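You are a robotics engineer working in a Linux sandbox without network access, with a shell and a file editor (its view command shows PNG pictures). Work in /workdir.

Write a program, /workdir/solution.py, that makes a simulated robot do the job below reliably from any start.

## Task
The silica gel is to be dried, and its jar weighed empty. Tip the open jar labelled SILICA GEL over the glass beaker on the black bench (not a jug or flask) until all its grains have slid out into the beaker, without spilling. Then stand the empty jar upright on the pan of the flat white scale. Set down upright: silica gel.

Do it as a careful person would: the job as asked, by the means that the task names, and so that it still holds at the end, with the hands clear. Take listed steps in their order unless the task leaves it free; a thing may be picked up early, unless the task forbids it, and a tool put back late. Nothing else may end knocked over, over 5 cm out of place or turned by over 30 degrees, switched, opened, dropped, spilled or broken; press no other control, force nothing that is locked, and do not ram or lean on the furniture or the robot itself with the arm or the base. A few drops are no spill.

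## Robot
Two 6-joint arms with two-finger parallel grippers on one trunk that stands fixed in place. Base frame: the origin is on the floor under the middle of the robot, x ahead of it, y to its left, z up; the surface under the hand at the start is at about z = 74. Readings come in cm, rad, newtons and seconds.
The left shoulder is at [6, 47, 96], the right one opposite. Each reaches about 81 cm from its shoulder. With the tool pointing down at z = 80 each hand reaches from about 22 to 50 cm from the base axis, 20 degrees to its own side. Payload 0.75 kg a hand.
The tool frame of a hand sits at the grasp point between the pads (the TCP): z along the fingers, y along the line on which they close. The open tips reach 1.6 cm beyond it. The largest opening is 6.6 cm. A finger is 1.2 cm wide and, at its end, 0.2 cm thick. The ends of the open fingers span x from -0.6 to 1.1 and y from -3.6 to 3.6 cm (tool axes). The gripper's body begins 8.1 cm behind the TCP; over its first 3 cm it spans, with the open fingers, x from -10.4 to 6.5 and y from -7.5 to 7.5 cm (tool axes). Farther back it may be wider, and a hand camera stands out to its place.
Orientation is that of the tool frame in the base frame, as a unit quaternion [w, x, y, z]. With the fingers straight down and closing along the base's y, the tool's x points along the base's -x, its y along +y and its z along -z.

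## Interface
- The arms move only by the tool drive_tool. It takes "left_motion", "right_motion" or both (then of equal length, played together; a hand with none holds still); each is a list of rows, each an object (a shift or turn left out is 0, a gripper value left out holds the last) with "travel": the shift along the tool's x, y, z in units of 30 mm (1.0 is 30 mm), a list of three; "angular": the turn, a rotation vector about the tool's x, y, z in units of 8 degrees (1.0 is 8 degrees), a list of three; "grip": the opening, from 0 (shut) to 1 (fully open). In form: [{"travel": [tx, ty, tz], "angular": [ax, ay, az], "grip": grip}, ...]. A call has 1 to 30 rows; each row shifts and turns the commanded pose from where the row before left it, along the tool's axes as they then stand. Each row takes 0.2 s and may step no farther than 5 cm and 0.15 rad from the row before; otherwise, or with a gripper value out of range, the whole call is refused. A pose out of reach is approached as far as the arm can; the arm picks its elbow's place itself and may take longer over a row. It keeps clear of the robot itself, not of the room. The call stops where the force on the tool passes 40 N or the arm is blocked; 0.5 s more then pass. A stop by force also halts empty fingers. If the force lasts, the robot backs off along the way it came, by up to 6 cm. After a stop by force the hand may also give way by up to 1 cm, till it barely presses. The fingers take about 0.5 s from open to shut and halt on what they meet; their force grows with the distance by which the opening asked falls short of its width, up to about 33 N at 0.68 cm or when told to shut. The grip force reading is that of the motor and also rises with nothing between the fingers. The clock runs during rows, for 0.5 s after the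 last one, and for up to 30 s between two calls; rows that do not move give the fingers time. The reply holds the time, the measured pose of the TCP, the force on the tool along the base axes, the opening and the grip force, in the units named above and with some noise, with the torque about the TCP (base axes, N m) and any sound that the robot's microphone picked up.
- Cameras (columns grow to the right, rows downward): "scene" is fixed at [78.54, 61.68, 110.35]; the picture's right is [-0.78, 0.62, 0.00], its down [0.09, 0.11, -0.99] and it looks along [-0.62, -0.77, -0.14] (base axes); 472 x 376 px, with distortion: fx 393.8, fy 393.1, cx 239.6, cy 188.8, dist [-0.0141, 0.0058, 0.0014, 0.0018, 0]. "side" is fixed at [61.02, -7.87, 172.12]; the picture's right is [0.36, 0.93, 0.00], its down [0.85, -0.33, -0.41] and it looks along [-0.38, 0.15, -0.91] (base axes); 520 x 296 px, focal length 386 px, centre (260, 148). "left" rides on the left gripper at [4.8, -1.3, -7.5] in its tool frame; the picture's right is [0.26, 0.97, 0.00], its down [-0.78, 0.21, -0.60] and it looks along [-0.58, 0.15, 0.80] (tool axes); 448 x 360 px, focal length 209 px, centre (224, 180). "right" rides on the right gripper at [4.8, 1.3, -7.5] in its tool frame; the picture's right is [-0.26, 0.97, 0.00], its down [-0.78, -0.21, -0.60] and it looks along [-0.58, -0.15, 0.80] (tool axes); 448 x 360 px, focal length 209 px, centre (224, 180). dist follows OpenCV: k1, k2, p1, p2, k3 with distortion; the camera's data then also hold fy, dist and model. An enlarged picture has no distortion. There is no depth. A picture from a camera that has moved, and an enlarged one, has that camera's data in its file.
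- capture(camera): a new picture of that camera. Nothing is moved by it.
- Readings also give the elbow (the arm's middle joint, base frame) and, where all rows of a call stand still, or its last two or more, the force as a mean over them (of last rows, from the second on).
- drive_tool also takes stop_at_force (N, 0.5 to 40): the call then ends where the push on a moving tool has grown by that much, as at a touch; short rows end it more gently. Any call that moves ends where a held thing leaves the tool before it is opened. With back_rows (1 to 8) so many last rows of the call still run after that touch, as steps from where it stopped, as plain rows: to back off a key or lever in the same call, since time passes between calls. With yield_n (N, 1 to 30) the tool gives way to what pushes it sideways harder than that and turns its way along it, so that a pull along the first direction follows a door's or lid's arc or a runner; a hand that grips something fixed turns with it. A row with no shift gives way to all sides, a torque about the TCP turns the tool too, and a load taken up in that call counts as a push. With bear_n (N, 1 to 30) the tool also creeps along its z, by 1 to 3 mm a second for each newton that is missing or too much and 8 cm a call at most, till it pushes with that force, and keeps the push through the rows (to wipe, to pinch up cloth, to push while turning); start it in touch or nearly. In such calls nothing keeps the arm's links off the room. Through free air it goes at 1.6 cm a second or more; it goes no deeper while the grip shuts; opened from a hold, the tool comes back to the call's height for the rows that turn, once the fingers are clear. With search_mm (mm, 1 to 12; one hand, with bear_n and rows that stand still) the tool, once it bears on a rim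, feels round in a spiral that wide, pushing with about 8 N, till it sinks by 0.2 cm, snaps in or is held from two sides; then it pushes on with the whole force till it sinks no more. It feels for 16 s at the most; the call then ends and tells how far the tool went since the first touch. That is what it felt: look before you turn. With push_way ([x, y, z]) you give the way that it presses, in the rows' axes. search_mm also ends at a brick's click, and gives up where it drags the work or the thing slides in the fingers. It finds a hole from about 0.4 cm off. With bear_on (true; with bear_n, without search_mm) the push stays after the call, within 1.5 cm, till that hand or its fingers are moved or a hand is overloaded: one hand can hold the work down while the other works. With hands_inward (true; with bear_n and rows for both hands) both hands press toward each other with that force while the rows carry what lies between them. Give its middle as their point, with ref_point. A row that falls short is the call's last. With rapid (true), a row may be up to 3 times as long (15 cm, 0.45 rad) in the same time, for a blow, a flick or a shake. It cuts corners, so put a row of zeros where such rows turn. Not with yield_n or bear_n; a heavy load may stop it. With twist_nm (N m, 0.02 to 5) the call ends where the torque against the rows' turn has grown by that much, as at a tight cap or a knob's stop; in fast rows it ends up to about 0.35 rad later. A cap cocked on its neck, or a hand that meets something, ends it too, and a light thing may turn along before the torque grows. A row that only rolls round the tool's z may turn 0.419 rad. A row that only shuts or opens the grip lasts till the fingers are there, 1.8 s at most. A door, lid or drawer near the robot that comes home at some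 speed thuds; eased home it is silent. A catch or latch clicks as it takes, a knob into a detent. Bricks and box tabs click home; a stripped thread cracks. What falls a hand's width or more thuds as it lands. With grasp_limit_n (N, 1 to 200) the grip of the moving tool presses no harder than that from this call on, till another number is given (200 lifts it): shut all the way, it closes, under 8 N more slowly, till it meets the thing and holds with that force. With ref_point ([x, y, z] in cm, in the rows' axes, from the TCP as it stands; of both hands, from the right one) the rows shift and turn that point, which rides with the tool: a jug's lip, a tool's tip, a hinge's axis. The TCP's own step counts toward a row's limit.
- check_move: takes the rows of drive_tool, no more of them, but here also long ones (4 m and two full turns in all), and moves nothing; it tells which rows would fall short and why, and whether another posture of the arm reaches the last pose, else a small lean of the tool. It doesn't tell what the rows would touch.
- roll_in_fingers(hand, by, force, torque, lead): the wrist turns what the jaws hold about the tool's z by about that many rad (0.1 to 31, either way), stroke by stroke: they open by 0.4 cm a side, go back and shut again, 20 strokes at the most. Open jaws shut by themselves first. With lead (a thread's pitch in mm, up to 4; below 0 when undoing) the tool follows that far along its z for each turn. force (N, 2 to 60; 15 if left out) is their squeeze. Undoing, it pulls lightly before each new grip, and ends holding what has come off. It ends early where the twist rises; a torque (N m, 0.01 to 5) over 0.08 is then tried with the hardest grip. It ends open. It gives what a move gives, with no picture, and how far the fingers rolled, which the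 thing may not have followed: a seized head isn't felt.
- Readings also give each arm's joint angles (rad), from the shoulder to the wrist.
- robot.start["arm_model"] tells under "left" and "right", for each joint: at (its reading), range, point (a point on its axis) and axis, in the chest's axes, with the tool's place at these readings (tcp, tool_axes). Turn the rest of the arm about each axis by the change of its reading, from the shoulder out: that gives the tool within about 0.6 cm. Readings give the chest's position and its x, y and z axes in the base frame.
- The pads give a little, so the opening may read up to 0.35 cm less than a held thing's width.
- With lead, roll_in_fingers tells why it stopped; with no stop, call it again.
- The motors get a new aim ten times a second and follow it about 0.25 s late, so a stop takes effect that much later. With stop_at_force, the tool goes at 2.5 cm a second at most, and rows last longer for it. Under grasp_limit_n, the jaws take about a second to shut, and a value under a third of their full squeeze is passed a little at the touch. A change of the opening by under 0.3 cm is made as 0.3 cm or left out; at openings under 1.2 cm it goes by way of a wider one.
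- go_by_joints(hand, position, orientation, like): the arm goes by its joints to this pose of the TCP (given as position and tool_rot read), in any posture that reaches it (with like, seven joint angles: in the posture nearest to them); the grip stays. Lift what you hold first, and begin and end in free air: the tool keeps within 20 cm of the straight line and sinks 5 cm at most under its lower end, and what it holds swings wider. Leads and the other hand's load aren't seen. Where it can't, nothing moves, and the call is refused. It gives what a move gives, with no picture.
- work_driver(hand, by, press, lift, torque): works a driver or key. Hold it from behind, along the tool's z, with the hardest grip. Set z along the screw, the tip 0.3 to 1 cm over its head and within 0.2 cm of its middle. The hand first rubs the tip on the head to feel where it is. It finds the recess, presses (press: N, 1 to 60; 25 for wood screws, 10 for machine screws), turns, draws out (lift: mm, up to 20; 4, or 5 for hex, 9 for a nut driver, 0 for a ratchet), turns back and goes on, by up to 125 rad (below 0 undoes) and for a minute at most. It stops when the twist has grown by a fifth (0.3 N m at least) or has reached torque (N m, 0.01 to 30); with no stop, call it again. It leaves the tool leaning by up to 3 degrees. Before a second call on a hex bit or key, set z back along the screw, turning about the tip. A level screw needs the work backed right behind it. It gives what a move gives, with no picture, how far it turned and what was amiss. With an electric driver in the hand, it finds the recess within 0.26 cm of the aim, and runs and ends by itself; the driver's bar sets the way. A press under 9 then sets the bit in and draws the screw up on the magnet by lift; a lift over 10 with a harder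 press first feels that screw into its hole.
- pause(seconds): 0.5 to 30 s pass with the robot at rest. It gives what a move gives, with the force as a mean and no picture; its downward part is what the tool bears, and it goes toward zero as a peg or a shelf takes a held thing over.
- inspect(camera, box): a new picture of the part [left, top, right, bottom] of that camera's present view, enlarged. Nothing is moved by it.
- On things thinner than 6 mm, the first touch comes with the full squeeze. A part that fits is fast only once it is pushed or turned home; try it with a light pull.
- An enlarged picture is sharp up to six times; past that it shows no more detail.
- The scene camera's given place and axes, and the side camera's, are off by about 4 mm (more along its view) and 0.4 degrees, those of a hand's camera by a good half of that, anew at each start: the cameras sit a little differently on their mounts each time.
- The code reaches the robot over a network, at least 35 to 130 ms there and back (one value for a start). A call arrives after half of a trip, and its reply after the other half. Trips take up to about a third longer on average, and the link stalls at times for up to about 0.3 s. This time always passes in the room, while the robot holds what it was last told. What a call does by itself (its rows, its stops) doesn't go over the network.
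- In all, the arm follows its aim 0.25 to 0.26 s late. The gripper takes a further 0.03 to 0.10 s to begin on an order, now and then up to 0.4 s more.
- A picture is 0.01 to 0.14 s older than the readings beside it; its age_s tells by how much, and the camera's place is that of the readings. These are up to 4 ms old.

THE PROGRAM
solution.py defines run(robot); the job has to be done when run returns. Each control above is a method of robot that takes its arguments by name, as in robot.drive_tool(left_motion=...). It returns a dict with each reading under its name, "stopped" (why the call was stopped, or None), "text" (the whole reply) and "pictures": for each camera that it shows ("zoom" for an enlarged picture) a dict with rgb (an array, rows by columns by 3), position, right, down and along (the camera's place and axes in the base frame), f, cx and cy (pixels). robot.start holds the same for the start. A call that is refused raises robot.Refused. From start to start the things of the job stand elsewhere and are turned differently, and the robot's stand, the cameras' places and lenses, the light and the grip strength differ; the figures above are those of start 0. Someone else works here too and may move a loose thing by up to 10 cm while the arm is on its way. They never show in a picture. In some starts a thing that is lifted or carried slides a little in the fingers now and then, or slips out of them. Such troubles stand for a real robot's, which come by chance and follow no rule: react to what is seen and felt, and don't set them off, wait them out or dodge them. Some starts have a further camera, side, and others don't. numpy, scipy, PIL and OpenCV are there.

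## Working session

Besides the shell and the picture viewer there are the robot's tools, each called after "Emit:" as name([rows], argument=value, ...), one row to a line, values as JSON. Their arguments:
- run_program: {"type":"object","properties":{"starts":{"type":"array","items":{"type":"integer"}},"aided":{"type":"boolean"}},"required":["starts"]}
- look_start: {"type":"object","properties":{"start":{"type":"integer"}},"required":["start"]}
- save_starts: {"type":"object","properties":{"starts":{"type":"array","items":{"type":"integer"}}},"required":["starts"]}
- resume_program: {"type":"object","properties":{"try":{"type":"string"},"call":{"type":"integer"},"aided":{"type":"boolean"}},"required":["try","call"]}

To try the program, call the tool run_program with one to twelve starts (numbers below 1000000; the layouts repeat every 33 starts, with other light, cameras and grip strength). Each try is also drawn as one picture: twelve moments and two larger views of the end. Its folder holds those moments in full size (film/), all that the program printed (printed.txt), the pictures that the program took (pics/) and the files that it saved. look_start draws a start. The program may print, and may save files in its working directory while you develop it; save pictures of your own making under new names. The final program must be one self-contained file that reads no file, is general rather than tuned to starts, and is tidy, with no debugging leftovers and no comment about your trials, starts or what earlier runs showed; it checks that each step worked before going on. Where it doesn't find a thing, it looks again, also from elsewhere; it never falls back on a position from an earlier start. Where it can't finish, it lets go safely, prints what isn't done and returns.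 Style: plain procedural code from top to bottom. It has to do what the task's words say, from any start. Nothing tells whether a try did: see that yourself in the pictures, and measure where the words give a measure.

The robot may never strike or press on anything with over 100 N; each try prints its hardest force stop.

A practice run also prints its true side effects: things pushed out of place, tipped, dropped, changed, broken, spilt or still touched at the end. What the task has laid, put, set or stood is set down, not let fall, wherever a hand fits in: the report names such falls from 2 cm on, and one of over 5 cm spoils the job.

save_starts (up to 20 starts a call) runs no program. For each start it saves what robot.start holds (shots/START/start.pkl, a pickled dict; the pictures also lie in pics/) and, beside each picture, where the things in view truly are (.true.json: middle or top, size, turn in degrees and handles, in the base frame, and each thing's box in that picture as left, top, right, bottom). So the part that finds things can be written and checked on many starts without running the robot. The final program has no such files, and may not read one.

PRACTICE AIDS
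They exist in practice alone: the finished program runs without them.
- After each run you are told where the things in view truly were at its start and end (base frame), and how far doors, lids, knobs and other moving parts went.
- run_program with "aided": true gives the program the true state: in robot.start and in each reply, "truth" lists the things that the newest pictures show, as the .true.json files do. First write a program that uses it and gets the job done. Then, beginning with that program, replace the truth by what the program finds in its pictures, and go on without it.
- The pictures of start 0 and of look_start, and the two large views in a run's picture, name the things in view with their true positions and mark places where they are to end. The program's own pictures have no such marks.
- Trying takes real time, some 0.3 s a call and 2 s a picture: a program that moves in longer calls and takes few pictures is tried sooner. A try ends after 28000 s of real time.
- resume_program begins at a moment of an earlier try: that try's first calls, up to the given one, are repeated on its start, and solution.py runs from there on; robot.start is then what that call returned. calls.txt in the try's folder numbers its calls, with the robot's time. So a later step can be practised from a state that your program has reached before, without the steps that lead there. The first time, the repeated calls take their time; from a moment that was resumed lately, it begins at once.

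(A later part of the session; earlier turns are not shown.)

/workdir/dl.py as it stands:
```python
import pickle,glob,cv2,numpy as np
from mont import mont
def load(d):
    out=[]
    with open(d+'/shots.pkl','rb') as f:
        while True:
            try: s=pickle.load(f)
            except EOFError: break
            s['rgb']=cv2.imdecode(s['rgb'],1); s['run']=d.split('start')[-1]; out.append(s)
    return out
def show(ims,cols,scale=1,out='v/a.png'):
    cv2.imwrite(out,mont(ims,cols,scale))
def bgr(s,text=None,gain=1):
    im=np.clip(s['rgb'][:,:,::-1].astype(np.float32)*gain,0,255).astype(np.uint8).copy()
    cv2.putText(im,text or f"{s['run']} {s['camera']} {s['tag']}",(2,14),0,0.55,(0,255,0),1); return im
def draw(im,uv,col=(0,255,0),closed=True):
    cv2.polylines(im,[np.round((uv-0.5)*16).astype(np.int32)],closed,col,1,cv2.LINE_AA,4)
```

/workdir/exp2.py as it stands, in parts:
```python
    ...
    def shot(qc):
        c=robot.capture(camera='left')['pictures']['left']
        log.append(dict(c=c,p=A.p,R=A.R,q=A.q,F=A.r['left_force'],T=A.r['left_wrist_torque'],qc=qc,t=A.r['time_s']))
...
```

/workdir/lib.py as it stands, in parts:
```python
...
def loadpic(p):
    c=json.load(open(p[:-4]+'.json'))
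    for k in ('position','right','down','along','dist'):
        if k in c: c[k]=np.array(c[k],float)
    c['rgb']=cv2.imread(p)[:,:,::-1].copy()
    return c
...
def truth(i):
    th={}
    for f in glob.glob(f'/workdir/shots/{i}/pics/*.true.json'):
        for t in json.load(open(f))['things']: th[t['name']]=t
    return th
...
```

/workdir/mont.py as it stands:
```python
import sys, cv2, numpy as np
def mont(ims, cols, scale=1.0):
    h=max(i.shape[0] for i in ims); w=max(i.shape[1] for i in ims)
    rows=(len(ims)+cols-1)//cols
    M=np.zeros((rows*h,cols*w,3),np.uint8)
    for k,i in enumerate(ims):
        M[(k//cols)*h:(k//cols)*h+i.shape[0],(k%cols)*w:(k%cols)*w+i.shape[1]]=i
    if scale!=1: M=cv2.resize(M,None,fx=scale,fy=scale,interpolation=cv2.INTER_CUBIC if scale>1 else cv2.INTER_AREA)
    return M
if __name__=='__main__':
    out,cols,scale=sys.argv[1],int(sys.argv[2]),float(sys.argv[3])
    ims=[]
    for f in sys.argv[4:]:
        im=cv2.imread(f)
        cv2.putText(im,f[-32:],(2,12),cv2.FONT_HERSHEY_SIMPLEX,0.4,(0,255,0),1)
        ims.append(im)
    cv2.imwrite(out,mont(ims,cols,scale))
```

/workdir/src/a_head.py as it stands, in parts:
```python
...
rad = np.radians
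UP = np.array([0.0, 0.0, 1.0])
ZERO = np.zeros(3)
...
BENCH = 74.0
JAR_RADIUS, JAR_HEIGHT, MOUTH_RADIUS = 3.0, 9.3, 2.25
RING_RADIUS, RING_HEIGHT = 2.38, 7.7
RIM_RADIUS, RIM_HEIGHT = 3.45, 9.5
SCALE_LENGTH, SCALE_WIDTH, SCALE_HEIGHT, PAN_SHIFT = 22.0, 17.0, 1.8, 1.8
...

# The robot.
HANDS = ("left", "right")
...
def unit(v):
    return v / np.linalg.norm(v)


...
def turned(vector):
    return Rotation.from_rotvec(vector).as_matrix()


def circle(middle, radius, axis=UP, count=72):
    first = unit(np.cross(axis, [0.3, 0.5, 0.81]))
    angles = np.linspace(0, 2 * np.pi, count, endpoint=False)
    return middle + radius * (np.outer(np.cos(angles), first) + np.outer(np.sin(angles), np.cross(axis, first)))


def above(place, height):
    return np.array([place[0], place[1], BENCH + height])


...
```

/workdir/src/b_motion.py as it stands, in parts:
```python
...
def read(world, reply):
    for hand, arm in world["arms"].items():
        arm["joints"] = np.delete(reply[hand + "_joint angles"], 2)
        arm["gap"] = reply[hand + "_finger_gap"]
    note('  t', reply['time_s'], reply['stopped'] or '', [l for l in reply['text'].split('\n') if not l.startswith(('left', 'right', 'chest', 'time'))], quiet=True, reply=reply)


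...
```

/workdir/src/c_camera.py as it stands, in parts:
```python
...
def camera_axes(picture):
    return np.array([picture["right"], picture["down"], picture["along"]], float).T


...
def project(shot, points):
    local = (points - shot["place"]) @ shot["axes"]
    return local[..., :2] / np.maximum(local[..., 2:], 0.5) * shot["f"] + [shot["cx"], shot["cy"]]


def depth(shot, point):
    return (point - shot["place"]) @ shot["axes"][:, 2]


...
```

```bash
cd /workdir && cat > src/d_vision.py <<'E'


# ---------------------------------------------------------------- finding circles in a picture

def blurred(image, sigma):
    return cv2.GaussianBlur(image, (0, 0), max(sigma, 0.6))


def sample(image, pixels):
    return map_coordinates(image, [pixels[..., 1] - 0.5, pixels[..., 0] - 0.5], order=1)


def blueness(shot):
    """How blue each pixel is once the colour cast is taken out: 0 for grey, about 0.5 for the ring."""
    colour = blurred(shot["rgb"].astype(np.float32), 0.8) + 1
    lit = colour[(colour.min(2) > 20) & (colour.max(2) < 245)][::7]
    if len(lit) > 100:
        colour = colour / np.median(lit / lit.mean(1, keepdims=True), 0).astype(np.float32)
    return (colour[..., 2] - colour[..., 0]) / (colour[..., 2] + colour[..., 0] + 12)


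def ring_in_view(shot, middle, axis):
    """Which points of the ring are not behind the jar's own glass."""
    points = circle(middle, RING_RADIUS, axis)
    rays = shot["place"] - points
    rays /= np.linalg.norm(rays, axis=1, keepdims=True)
    way = points[:, None] + rays[:, None] * np.linspace(0.2, 6, 24)[:, None] - middle
    height = way @ axis
    out = np.linalg.norm(way - height[..., None] * axis, axis=2)
    inside = (height < JAR_HEIGHT - RING_HEIGHT) & (out < np.interp(height, [-1.4, -0.5], [JAR_RADIUS, MOUTH_RADIUS]))
    return ~inside.any(1)


def candidates(shot, middle, axis, across, along):
    """Places to try: a disc round the middle, on a few levels along the axis."""
    step = max(0.25, across / 55)
    first = unit(np.cross(axis, [0.3, 0.5, 0.81]))
    a, b = np.mgrid[-across:across + 0.01:step, -across:across + 0.01:step]
    disc = (a[..., None] * first + b[..., None] * np.cross(axis, first))[np.hypot(a, b) <= across]
    count = int(along / max(0.25, 0.035 * abs((shot["place"] - middle) @ axis)) + 0.5)
    return [middle + disc + level * axis for level in (np.linspace(-along, along, 2 * count + 1) if count else [0])]


def best_candidate(levels, score):
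    scores = [score(level) for level in levels]
    k = int(np.argmax([s.max() for s in scores]))
    return levels[k][scores[k].argmax()]


def find_ring(shot, middle, axis, across, along, lean=0.1):
    """Middle and axis of the jar's ring near an expected place, with how well it fits (0 to 1), or None."""
    blue = blueness(shot)
    scale = shot["f"] / depth(shot, middle)
    mask = np.clip((blue - 0.06) / 0.12, 0, 1)
    line = blurred(mask, 0.12 * scale) - blurred(mask, 0.6 * scale)
    outline = circle(ZERO, RING_RADIUS, axis)[ring_in_view(shot, middle, axis)][::2]
    start = best_candidate(candidates(shot, middle, axis, across, along),
                           lambda places: sample(line, project(shot, places[:, None] + outline)).mean(1))
    fit = np.r_[start, ZERO]
    for blur in (0.2, 0.08):
        points = circle(fit[:3], RING_RADIUS, turned(fit[3:]) @ axis)
        scale = shot["f"] / depth(shot, fit[:3])
        if scale < 0:
            return None
        width, soft = 0.16 * shot["f"] / depth(shot, points), np.hypot(blur * scale, 1.0)
        strength = np.where(ring_in_view(shot, fit[:3], turned(fit[3:]) @ axis), 1.0, 0.25)
        band = np.zeros(blue.shape, np.uint8)
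        cv2.polylines(band, [project(shot, points).astype(np.int32)], True, 1, int((0.6 + 4 * blur) * scale) + 3)
        rows, columns = np.nonzero(band)
        skip = max(1, len(rows) // 1200)
        rows, columns = rows[::skip], columns[::skip]
        values = blue[rows, columns]
        if (values > 0.12).sum() < 20:
            return None
        seen = blurred(np.clip(1.6 * blue / np.median(values[values > 0.12]) - 0.3, 0, 1), blur * scale)[rows, columns]

        def misfit(x):
            ends = project(shot, circle(x[:3], RING_RADIUS, turned(x[3:]) @ axis))
            edge = np.roll(ends, -1, 0) - ends
            dx, dy = columns[:, None] + 0.5 - ends[:, 0], rows[:, None] + 0.5 - ends[:, 1]
            part = np.clip((dx * edge[:, 0] + dy * edge[:, 1]) / (edge ** 2).sum(1), 0, 1)
            gap = np.hypot(dx - part * edge[:, 0], dy - part * edge[:, 1]) - width
            drawn = 0
            for level in np.unique(strength):
                near = gap[:, strength == level].min(1)
                drawn = np.maximum(drawn, level * (ndtr(-near / soft) - ndtr((-near - 2 * width.mean()) / soft)))
            return drawn - seen

        fit = least_squares(lambda x: np.r_[misfit(x) * 100 / np.sqrt(len(rows)), x[3:] / lean, (x[:3] - start) / (0.1 * depth(shot, start))],
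                            fit, x_scale=[1, 1, 1, 0.2, 0.2, 0.2], max_nfev=12, ftol=1e-4).x
    return fit[:3], turned(fit[3:]) @ axis, 1 - (misfit(fit) ** 2).sum() / (seen ** 2).sum()


def edge_field(shot, scale, reach):
    """Two images that give, at twice its angle, how clearly each pixel lies on a line or an edge."""
    grey = blurred(np.log(shot["rgb"].astype(np.float32).mean(2) + 25), 0.035 * scale)
    dy, dx = np.gradient(grey)
    xx, yy, xy = (blurred(image, max(1.0, reach * scale)) for image in (dx * dx, dy * dy, dx * dy))
    total = xx + yy + 3 * np.percentile(xx + yy, 35) + 1e-6
    return (xx - yy) / total, 2 * xy / total


def along_edges(shot, field, points):
    """For each point of closed curves, how well an edge in the picture runs along them (-1 to 1)."""
    pixels = project(shot, points)
    way = np.roll(pixels, -1, -2) - np.roll(pixels, 1, -2)
    dx, dy = way[..., 0], way[..., 1]
    return (sample(field[0], pixels) * (dy * dy - dx * dx) - sample(field[1], pixels) * 2 * dx * dy) / (dx * dx + dy * dy + 1e-9)


def find_rim(shot, middle, axis, across, along, lean=0.04):
    """Middle and axis of the beaker's rim near an expected place, with how much of it shows (0 to 1)."""
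    scale = shot["f"] / depth(shot, middle)
    field = edge_field(shot, scale, 0.14)
    outline = circle(ZERO, RIM_RADIUS, axis, 36)
    start = best_candidate(candidates(shot, middle, axis, across, along),
                           lambda places: along_edges(shot, field, places[:, None] + outline).mean(1))
    fit = np.r_[start, ZERO]
    grey = np.log(shot["rgb"].astype(np.float32).mean(2) + 25)
    for reach in (0.45, 0.3):
        scale = shot["f"] / max(depth(shot, fit[:3]), 3)
        pixels = project(shot, circle(fit[:3], RIM_RADIUS, turned(fit[3:]) @ axis, 144))
        normal = (np.roll(pixels, -1, 0) - np.roll(pixels, 1, 0)) @ [[0, 1], [-1, 0]]
        normal /= np.linalg.norm(normal, axis=1, keepdims=True) + 1e-9
        steps = np.linspace(-reach, reach, 25) * scale
        strip = sample(grey, pixels[:, None] + normal[:, None] * steps[:, None])
        strip = sum(np.roll(strip, k, 0) for k in range(-2, 3))
        energy = np.gradient(strip, axis=1) ** 2 * np.hanning(27)[1:-1] + 1e-9
        marks = pixels + normal * ((energy @ steps) / energy.sum(1))[:, None]
        weight = np.clip(along_edges(shot, field, circle(fit[:3], RIM_RADIUS, turned(fit[3:]) @ axis, 144)), 0.05, 1)

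        def misfit(x):
            off = ((project(shot, circle(x[:3], RIM_RADIUS, turned(x[3:]) @ axis, 144)) - marks) * normal).sum(1)
            return np.r_[off * weight / scale / 0.2, x[3:] / lean, (x[:3] - start) / (0.1 * depth(shot, start))]

        fit = least_squares(misfit, fit, x_scale=[1, 1, 1, 0.2, 0.2, 0.2], loss="soft_l1", f_scale=0.4, max_nfev=15).x
    axis = turned(fit[3:]) @ axis
    return fit[:3], axis, along_edges(shot, field, circle(fit[:3], RIM_RADIUS, axis, 144)).mean()
E
cat > t.py <<'E'
import sys
for f in ('a_head','dev_note','b_motion','c_camera','d_vision'): exec(open(f'src/{f}.py').read())
from dl import *
import collections
T=collections.defaultdict(list); bad=[]
for d in sorted(glob.glob('runs/01[02]_*')):
    for s in load(d):
        tr=s['truth']; hand=s['camera'] in HANDS
        for kind,name,h,fn in (('ring','silica gel jar',RING_HEIGHT,find_ring),('rim','lab beaker',RIM_HEIGHT,find_rim)):
            P=above(tr[name]['centre'],h)
            if not (s['tag'].startswith(kind) or s['tag']=='tile'): continue
            uv=project(s,circle(P,3.5 if kind=='rim' else 2.5)); H,W=s['rgb'].shape[:2]
            vis=((uv>0)&(uv<[W,H])).all(1).mean()
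            if vis<0.8: continue
            t=time.time(); r=fn(s,P+[1,-1,0],UP,12 if s['tag']=='tile' else 8,4 if hand else 0); t=time.time()-t
            if r is None: bad.append((s,kind,None)); T[kind,s['camera'],s['tag']].append([np.nan]*6); continue
            ray=unit(P-s['place']); e=r[0]-P; rg=np.linalg.norm(P-s['place'])
            lat=np.linalg.norm(e-ray*(e@ray)); re=100*(np.linalg.norm(r[0]-s['place'])/rg-1)
            T[kind,s['camera'],s['tag']].append([lat,re,np.degrees(np.arccos(r[1][2])),r[2],t,rg])
            if lat>(6 if hand else 1.5) or r[2]<(0.7 if kind=='ring' else 0.4): bad.append((s,kind,r))
for k,v in sorted(T.items()):
    v=np.array(v); print(k,len(v),'lat %.2f max %.2f  range%% %.1f sd %.1f  tilt %.1f  q med %.2f min %.2f  t %.2f rg %.0f'%(np.nanmedian(v[:,0]),np.nanmax(v[:,0]),np.nanmedian(v[:,1]),np.nanstd(v[:,1]),np.nanmedian(v[:,2]),np.nanmedian(v[:,3]),np.nanmin(v[:,3]),np.nanmean(v[:,4]),np.nanmean(v[:,5])))
print(len(bad)); ims=[]
for s,kind,r in bad[:20]:
    im=bgr(s,f"{s['run']} {s['camera']} {s['tag']} {kind} {r[2] if r else 0:.2f}")
    if r: draw(im,project(s,circle(r[0],RING_RADIUS if kind=='ring' else RIM_RADIUS,r[1])))
    ims.append(im)
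if ims: show(ims,5,0.6)
E
time python3 t.py
```

```text
('rim', 'left', 'rim near') 15 lat 1.06 max 3.17  range% 2.1 sd 3.1  tilt 4.2  q med 0.72 min 0.63  t 0.14 rg 25
('rim', 'left', 'tile') 22 lat 1.94 max 4.93  range% 1.7 sd 1.8  tilt 3.6  q med 0.63 min 0.35  t 0.26 rg 41
('rim', 'right', 'rim arm') 12 lat 2.57 max 5.53  range% -0.1 sd 3.1  tilt 2.4  q med 0.55 min 0.30  t 0.11 rg 69
('rim', 'right', 'rim park') 12 lat 2.47 max 4.78  range% -0.5 sd 0.9  tilt 3.0  q med 0.69 min 0.64  t 0.11 rg 69
('rim', 'right', 'tile') 12 lat 5.24 max 13.05  range% 4.9 sd 5.5  tilt 2.2  q med 0.34 min 0.25  t 0.23 rg 49
('rim', 'scene', 'rim') 12 lat 0.50 max 1.36  range% -0.1 sd 1.5  tilt 1.3  q med 0.79 min 0.71  t 0.03 rg 84
('rim', 'scene', 'rim arm') 12 lat 0.52 max 1.28  range% -0.3 sd 1.5  tilt 1.7  q med 0.70 min 0.49  t 0.03 rg 84
('rim', 'scene', 'tile') 25 lat 0.54 max 1.39  range% -0.0 sd 1.4  tilt 1.5  q med 0.69 min 0.54  t 0.05 rg 88
('rim', 'side', 'rim') 12 lat 0.34 max 7.23  range% 1.8 sd 0.5  tilt 0.4  q med 0.82 min 0.30  t 0.03 rg 95
('rim', 'side', 'rim arm') 12 lat 0.55 max 7.60  range% 1.8 sd 1.2  tilt 0.5  q med 0.58 min 0.33  t 0.03 rg 95
('rim', 'side', 'tile') 25 lat 0.37 max 13.62  range% 2.0 sd 2.0  tilt 0.3  q med 0.59 min 0.42  t 0.05 rg 95
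('ring', 'left', 'ring near') 24 lat 1.29 max 5.19  range% -0.7 sd 5.4  tilt 3.0  q med 0.92 min 0.21  t 0.20 rg 31
('ring', 'left', 'tile') 16 lat 1.97 max 15.02  range% 8.6 sd 10.5  tilt 19.7  q med 0.54 min -0.08  t 0.37 rg 45
('ring', 'right', 'ring park') 12 lat 1.68 max 3.90  range% -0.8 sd 0.6  tilt 2.7  q med 0.87 min 0.76  t 0.20 rg 54
('ring', 'right', 'tile') 33 lat 1.24 max 3.41  range% -1.3 sd 1.9  tilt 2.5  q med 0.82 min 0.33  t 0.27 rg 44
('ring', 'scene', 'ring') 12 lat 0.63 max 1.07  range% -0.7 sd 0.7  tilt 0.5  q med 0.94 min 0.85  t 0.17 rg 85
('ring', 'scene', 'tile') 25 lat 0.68 max 1.06  range% -1.1 sd 1.0  tilt 0.7  q med 0.91 min 0.73  t 0.19 rg 86
('ring', 'side', 'ring') 12 lat 0.43 max 0.51  range% -0.5 sd 0.5  tilt 1.6  q med 0.85 min 0.78  t 0.17 rg 97
('ring', 'side', 'tile') 26 lat 0.41 max 0.54  range% 0.1 sd 0.8  tilt 4.0  q med 0.80 min 0.67  t 0.24 rg 97
68
real	0m51.633s
user	1m1.538s
sys	0m3.111s
```

View /workdir/v/a.png

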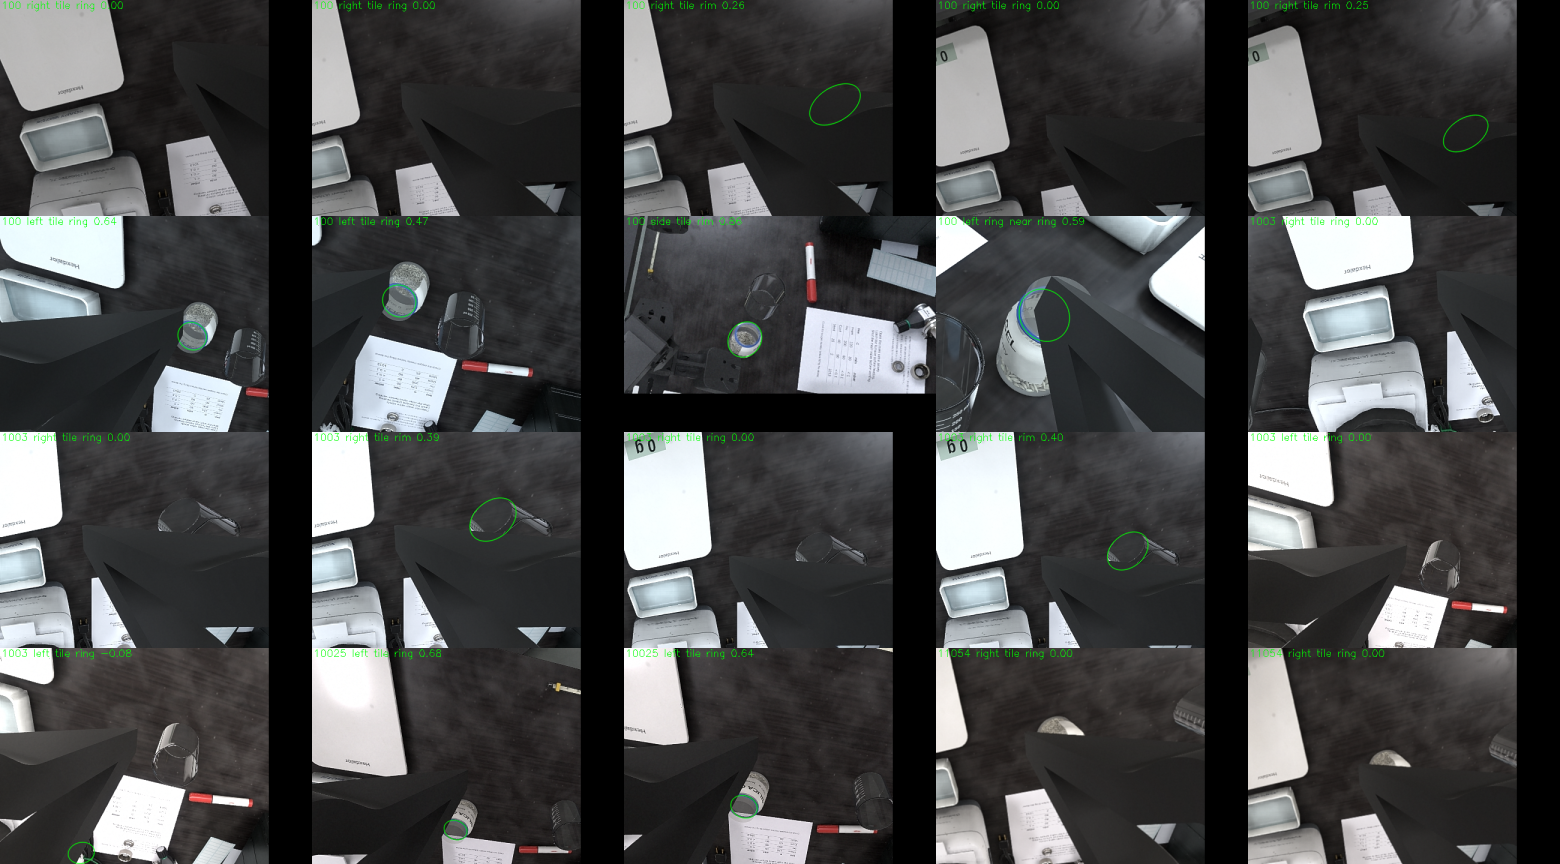

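```bash
cd /workdir && sed -i 's/RING_RADIUS, RING_HEIGHT = 2.38, 7.7/RING_RADIUS, RING_HEIGHT = 2.39, 7.7/' src/a_head.py && cat > src/e_bench.py <<'E'


# ---------------------------------------------------------------- the scale and what else lies on the bench

def white_from_above(shot, height):
    """The picture laid onto a level plane: 1 where it is white, 0 where dark, nan outside of it."""
    grey = shot["rgb"].astype(np.float32).mean(2)
    white = np.clip((grey / np.percentile(grey, 99) - 0.4) / 0.25, 0, 1)
    pixels = project(shot, np.dstack([*MAP, np.full_like(MAP[0], BENCH + height)]))
    return map_coordinates(white, [pixels[..., 1] - 0.5, pixels[..., 0] - 0.5], order=1, cval=np.nan)


def from_scale(x, y, middle, yaw):
    """How far places lie outside the scale's outline (below 0: inside), and how far along it."""
    along = (x - middle[0]) * np.cos(yaw) + (y - middle[1]) * np.sin(yaw)
    across = (y - middle[1]) * np.cos(yaw) - (x - middle[0]) * np.sin(yaw)
    a, b = abs(along) - SCALE_LENGTH / 2 + 2, abs(across) - SCALE_WIDTH / 2 + 2
    return np.hypot(np.maximum(a, 0), np.maximum(b, 0)) + np.minimum(np.maximum(a, b), 0) - 2, along


def find_scale(shots):
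    """The scale as a white plate with dark round it: middle, yaw away from its display, fit (0 to 1), and
    a map of how white the bench is."""
    tops = np.array([white_from_above(shot, SCALE_HEIGHT) for shot in shots])
    rounds = np.fmin(tops, [white_from_above(shot, 0) for shot in shots])
    views = np.maximum((~np.isnan(tops)).sum(0), 1)
    top, beside = (np.nansum(maps, 0).astype(np.float32) / views for maps in (tops, rounds))
    x, y = np.mgrid[-16:16.1:MAP_STEP, -16:16.1:MAP_STEP]
    best = (-np.inf,)
    for yaw in rad(np.arange(-90, 90, 3)):
        out = from_scale(x, y, ZERO, yaw)[0]
        inner, outer = np.exp(-((out + 0.8) / 0.6) ** 2) + 0.15 * (out < -1), np.exp(-((out - 0.8) / 0.6) ** 2)
        score = cv2.filter2D(top, -1, inner / inner.sum(), borderType=cv2.BORDER_CONSTANT)
        score -= cv2.filter2D(beside, -1, outer / outer.sum(), borderType=cv2.BORDER_CONSTANT)
        score[MAP[0] > SCALE_FARTHEST] = -1
        k = score.argmax()
        best = max(best, (score.flat[k], MAP[0].flat[k], MAP[1].flat[k], yaw))
    fit, middle, yaw = best[0], np.array(best[1:3]), best[3]
    out, along = from_scale(*MAP, middle, yaw)
    brightest = np.nan_to_num(tops).max(0)
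    if brightest[(out < -1.5) & (along > 6)].mean() < brightest[(out < -1.5) & (along < -6)].mean():
        yaw += np.pi
    return middle, yaw, fit, top
E
python3 - <<'E'
s=open('/workdir/src/a_head.py').read()
s=s.replace("# The robot.","""# Where the hands can work: patches that are searched for jar and beaker, and a map of the bench.
PATCHES, PATCH_RADIUS = [(48, 11), (48, -10), (48, 32)], 16.0
SCALE_FARTHEST = 52.0
MAP_STEP = 0.5
MAP = np.mgrid[10:70:MAP_STEP, -50:50:MAP_STEP]

# The robot.""")
open('/workdir/src/a_head.py','w').write(s)
E
cat > t.py <<'E'
import sys
for f in ('a_head','dev_note','b_motion','c_camera','d_vision','e_bench'): exec(open(f'src/{f}.py').read())
from dl import *
import lib
CAM=np.array([4.8,-1.3,-7.5]); CR=np.array([[0.26,0.97,0],[-0.78,0.21,-0.6],[-0.58,0.15,0.8]])
u,_,v=np.linalg.svd(CR); CR=u@v
def sh(c): return dict(c,place=c['position'],axes=camera_axes(c))
for f in ('005_zoom','008_zoom','011_zoom','015_zoom','020_zoom','025_zoom','032_zoom','050_zoom','072_zoom','092_zoom','101_left'):
    c=sh(lib.loadpic(f'runs/009_start33/pics/{f}.png')); R=c['axes']@CR; p=c['position']-R@CAM
    e=p+R@[-3,0,-1.5] if f>'015' else np.array([50,5.8,80.3])
    r=find_ring(c,e,R@unit(np.array([-.88,0,-.47])),2.5,2.5,0.2); a=R.T@r[1]
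    print(f,r[0],R.T@(r[0]-p),'pitch %.1f side %.1f q %.2f'%(np.degrees(np.arctan2(-a[2],-a[0])),np.degrees(a[1]),r[2]))
out={k:[] for k in ('scene','side','both')}
for d in sorted(glob.glob('shots/*')):
    i=int(d.split('/')[1]); t=lib.truth(i); pan=np.array(t['bench scale pan']['top'][:2])
    S={k:sh(lib.loadpic(f'{d}/pics/000_{k}.png')) for k in ('scene','side')}
    for k,ss in (('scene',[S['scene']]),('side',[S['side']]),('both',list(S.values()))):
        t0=time.time(); m,yaw,fit,top=find_scale(ss); e=m+PAN_SHIFT*np.array([np.cos(yaw),np.sin(yaw)])-pan
        out[k].append([i,*e,np.degrees(yaw),fit,time.time()-t0])
for k,v in out.items():
    v=np.array(v); bad=np.hypot(v[:,1],v[:,2])>2; print(k,'good',(~bad).sum(),v[~bad,1:].mean(0),v[~bad,1:].std(0),'minfit',v[~bad,4].min()); print(v[bad][:12,:5].round(1).tolist())
E
time python3 t.py
```

```text
005_zoom [49.69  5.33 80.23] [1.75 0.73 6.27] pitch 25.9 side -0.0 q 0.93
008_zoom [50.19  5.32 80.34] [1.03 0.05 3.03] pitch 24.5 side 0.6 q 0.91
011_zoom [51.95  4.8  80.89] [-1.86 -0.02  1.93] pitch 33.0 side -1.2 q 0.85
015_zoom [50.73  5.3  81.1 ] [-3.42 -0.3  -1.54] pitch 35.5 side -1.3 q 0.91
020_zoom [50.77  5.5  81.12] [-3.73 -0.1  -1.56] pitch 35.9 side -2.7 q 0.92
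025_zoom [50.39  5.19 95.44] [-3.36 -0.06 -1.67] pitch 33.7 side -0.8 q 0.92
032_zoom [48.1  23.09 92.07] [-3.36 -0.05 -1.68] pitch 33.9 side -0.8 q 0.92
050_zoom [45.64 17.62 87.96] [-3.28 -0.1  -1.63] pitch 31.5 side -1.4 q 0.93
072_zoom [46.37 19.15 86.79] [-3.35 -0.06 -1.62] pitch 32.6 side -0.7 q 0.93
092_zoom [46.53 20.62 86.35] [-3.48 -0.08 -1.58] pitch 33.2 side -1.7 q 0.91
101_left [ 35.04 -15.95  83.56] [-3.22  0.03 -1.24] pitch 43.1 side -1.9 q 0.81
scene good 47 [ 0.04  0.14 -0.19  0.82  0.18] [0.65 0.68 0.73 0.07 0.01] minfit 0.6662078044930866
[[1.0, -3.6, 0.0, 180.0, 0.7], [12.0, -4.0, -0.5, 0.0, 0.7], [18.0, -1.5, -1.5, 0.0, 0.7], [20.0, -2.0, -1.5, 0.0, 0.7], [24.0, -1.5, -3.1, -3.0, 0.7], [27.0, -3.6, 0.5, 180.0, 0.7], [3.0, 2.5, 2.5, 0.0, 0.7], [34.0, 2.9, -0.4, 177.0, 0.7], [35003.0, -0.0, -2.1, -3.0, 0.7], [37.0, 0.0, 2.5, 0.0, 0.8], [375007.0, -3.5, 0.5, 0.0, 0.7], [4.0, -3.5, 0.5, 0.0, 0.7]]
side good 60 [-0.03 -0.02  0.    0.8   0.18] [0.34 0.41 0.   0.12 0.01] minfit 0.4684793634122388
[]
both good 58 [-0.03 -0.04 -0.1   0.75  0.19] [0.38 0.37 0.55 0.08 0.01] minfit 0.5462706536573935
[[37.0, 0.0, 2.5, 0.0, 0.5], [5000.0, -3.6, -0.5, 180.0, 0.7]]
real	0m38.681s
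user	0m37.705s
sys	0m0.756s
```

```bash
cd /workdir && cat > t.py <<'E'
import sys
for f in ('a_head','dev_note','b_motion','c_camera','d_vision','e_bench'): exec(open(f'src/{f}.py').read())
from dl import *
import lib
CAM=np.array([4.8,-1.3,-7.5]); CR=np.array([[0.26,0.97,0],[-0.78,0.21,-0.6],[-0.58,0.15,0.8]])
u,_,v=np.linalg.svd(CR); CR=u@v
def sh(c): return dict(c,place=c['position'],axes=camera_axes(c),run='',camera='',tag='')
ims=[]
for f,k in (('072_zoom',1.6),('091_left',1.6)):
    c=sh(lib.loadpic(f'runs/009_start33/pics/{f}.png')); R=c['axes']@CR; p=c['position']-R@CAM
    for lean,pitch in ((0.2,28),(0.003,27)):
        r=find_ring(c,p+R@[-3,0,-1.5],R@np.array([-np.cos(rad(pitch)),0,-np.sin(rad(pitch))]),1.5,1.5,lean); print(R.T@(r[0]-p),R.T@r[1],r[2])
        im=cv2.resize(bgr(c,' '),None,fx=k,fy=k,interpolation=cv2.INTER_CUBIC)
        for rr,h in ((2.39,0),(2.25,1.6),(2.95,-7.7),(3,-1.4)): draw(im,k*project(c,circle(r[0]+h*r[1],rr,r[1])))
        ims.append(im)
show(ims,2)
E
python3 t.py
```

```text
[-3.4  -0.04 -1.63] [-0.83 -0.01 -0.55] 0.9251628059626825
[-3.13 -0.06 -1.55] [-0.89  0.   -0.46] 0.9280505879444375
[-3.57 -0.02 -1.58] [-0.82 -0.02 -0.57] 0.9098673427041744
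[-3.22 -0.04 -1.5 ] [-0.89 -0.   -0.46] 0.8951977965599183
```

View /workdir/v/a.png

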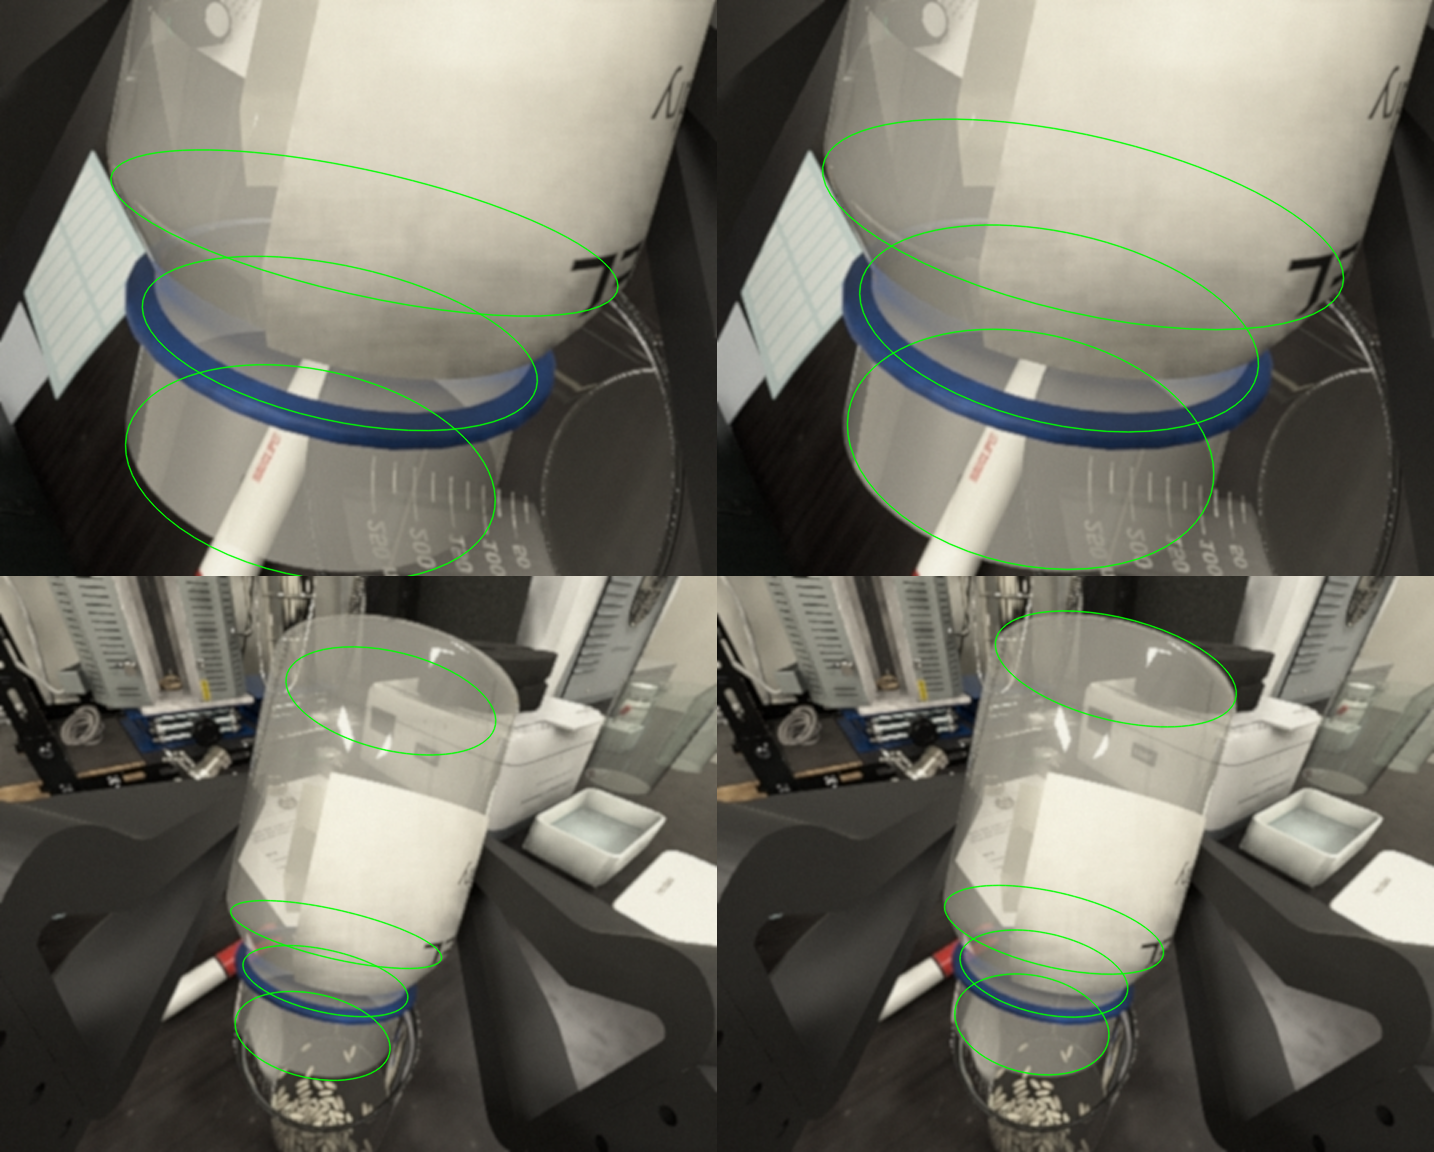

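```bash
cd /workdir && cat > t.py <<'E'
import sys
for f in ('a_head','dev_note','b_motion','c_camera'): exec(open(f'src/{f}.py').read())
from dl import *
import lib
CAM=np.array([4.8,-1.3,-7.5]); CR=np.array([[0.26,0.97,0],[-0.78,0.21,-0.6],[-0.58,0.15,0.8]])
u,_,v=np.linalg.svd(CR); CR=u@v
def sh(c): return dict(c,place=c['position'],axes=camera_axes(c),run='',camera='',tag='')
P=[sh(lib.loadpic(f'runs/009_start33/pics/{f}.png')) for f in ('005_zoom','008_zoom','020_zoom','025_zoom','032_zoom','050_zoom','072_zoom','092_zoom','091_left','101_left')]
src=open('src/d_vision.py').read()
for prof,w in (('-1.4, -0.5','0.16'),('-1.1, -0.4','0.16'),('-0.9, -0.3','0.16'),('-0.7, -0.2','0.16'),('-0.9, -0.3','0.14'),('-0.9, -0.3','0.18')):
    exec(src.replace('-1.4, -0.5',prof).replace('0.16 * shot',w+' * shot')); o=[]
    for k,c in enumerate(P):
        R=c['axes']@CR; p=c['position']-R@CAM
        r=find_ring(c,p+R@[-3,0,-1.5] if k>1 else np.array([50,5.8,80.3]),R@unit(np.array([-.88,0,-.47])),2.5,2.5,0.2); a=R.T@r[1]
        o.append([*(R.T@(r[0]-p)),np.degrees(np.arctan2(-a[2],-a[0])),np.degrees(a[1]),r[2]])
    o=np.array(o); print(prof,w,'pitch',o[:,3].round(0),'x',o[2:9,0].mean().round(2),'z',o[2:9,2].mean().round(2),'side',o[2:9,4].mean().round(1),'q',o[:,5].mean().round(3),o[-1],o[:2,2])
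E
python3 t.py
```

```text
-1.4, -0.5 0.16 pitch [26. 24. 36. 34. 34. 32. 33. 33. 35. 43.] x -3.45 z -1.62 side -1.3 q 0.909 [-3.22  0.03 -1.24 43.09 -1.85  0.81] [6.27 3.03]
-1.1, -0.4 0.16 pitch [26. 24. 35. 32. 33. 31. 32. 33. 34. 43.] x -3.43 z -1.6 side -1.0 q 0.92 [-3.22  0.03 -1.24 43.09 -1.85  0.81] [6.27 3.03]
-0.9, -0.3 0.16 pitch [26. 24. 33. 30. 31. 28. 27. 30. 32. 42.] x -3.29 z -1.58 side -0.5 q 0.934 [-3.23  0.03 -1.2  42.48 -1.94  0.81] [6.27 3.03]
-0.7, -0.2 0.16 pitch [26. 24. 29. 26. 29. 24. 23. 26. 26. 42.] x -2.87 z -1.65 side 0.5 q 0.918 [-3.22  0.02 -1.2  42.28 -1.97  0.8 ] [6.27 3.03]
-0.9, -0.3 0.14 pitch [26. 25. 32. 30. 31. 28. 27. 29. 30. 41.] x -3.23 z -1.58 side -0.5 q 0.932 [-2.99  0.02 -1.32 41.41 -1.58  0.87] [6.19 2.89]
-0.9, -0.3 0.18 pitch [26. 23. 33. 31. 33. 29. 30. 31. 32. 44.] x -3.37 z -1.56 side -0.7 q 0.917 [-3.42  0.04 -1.12 43.72 -2.21  0.73] [6.35 3.32]
```

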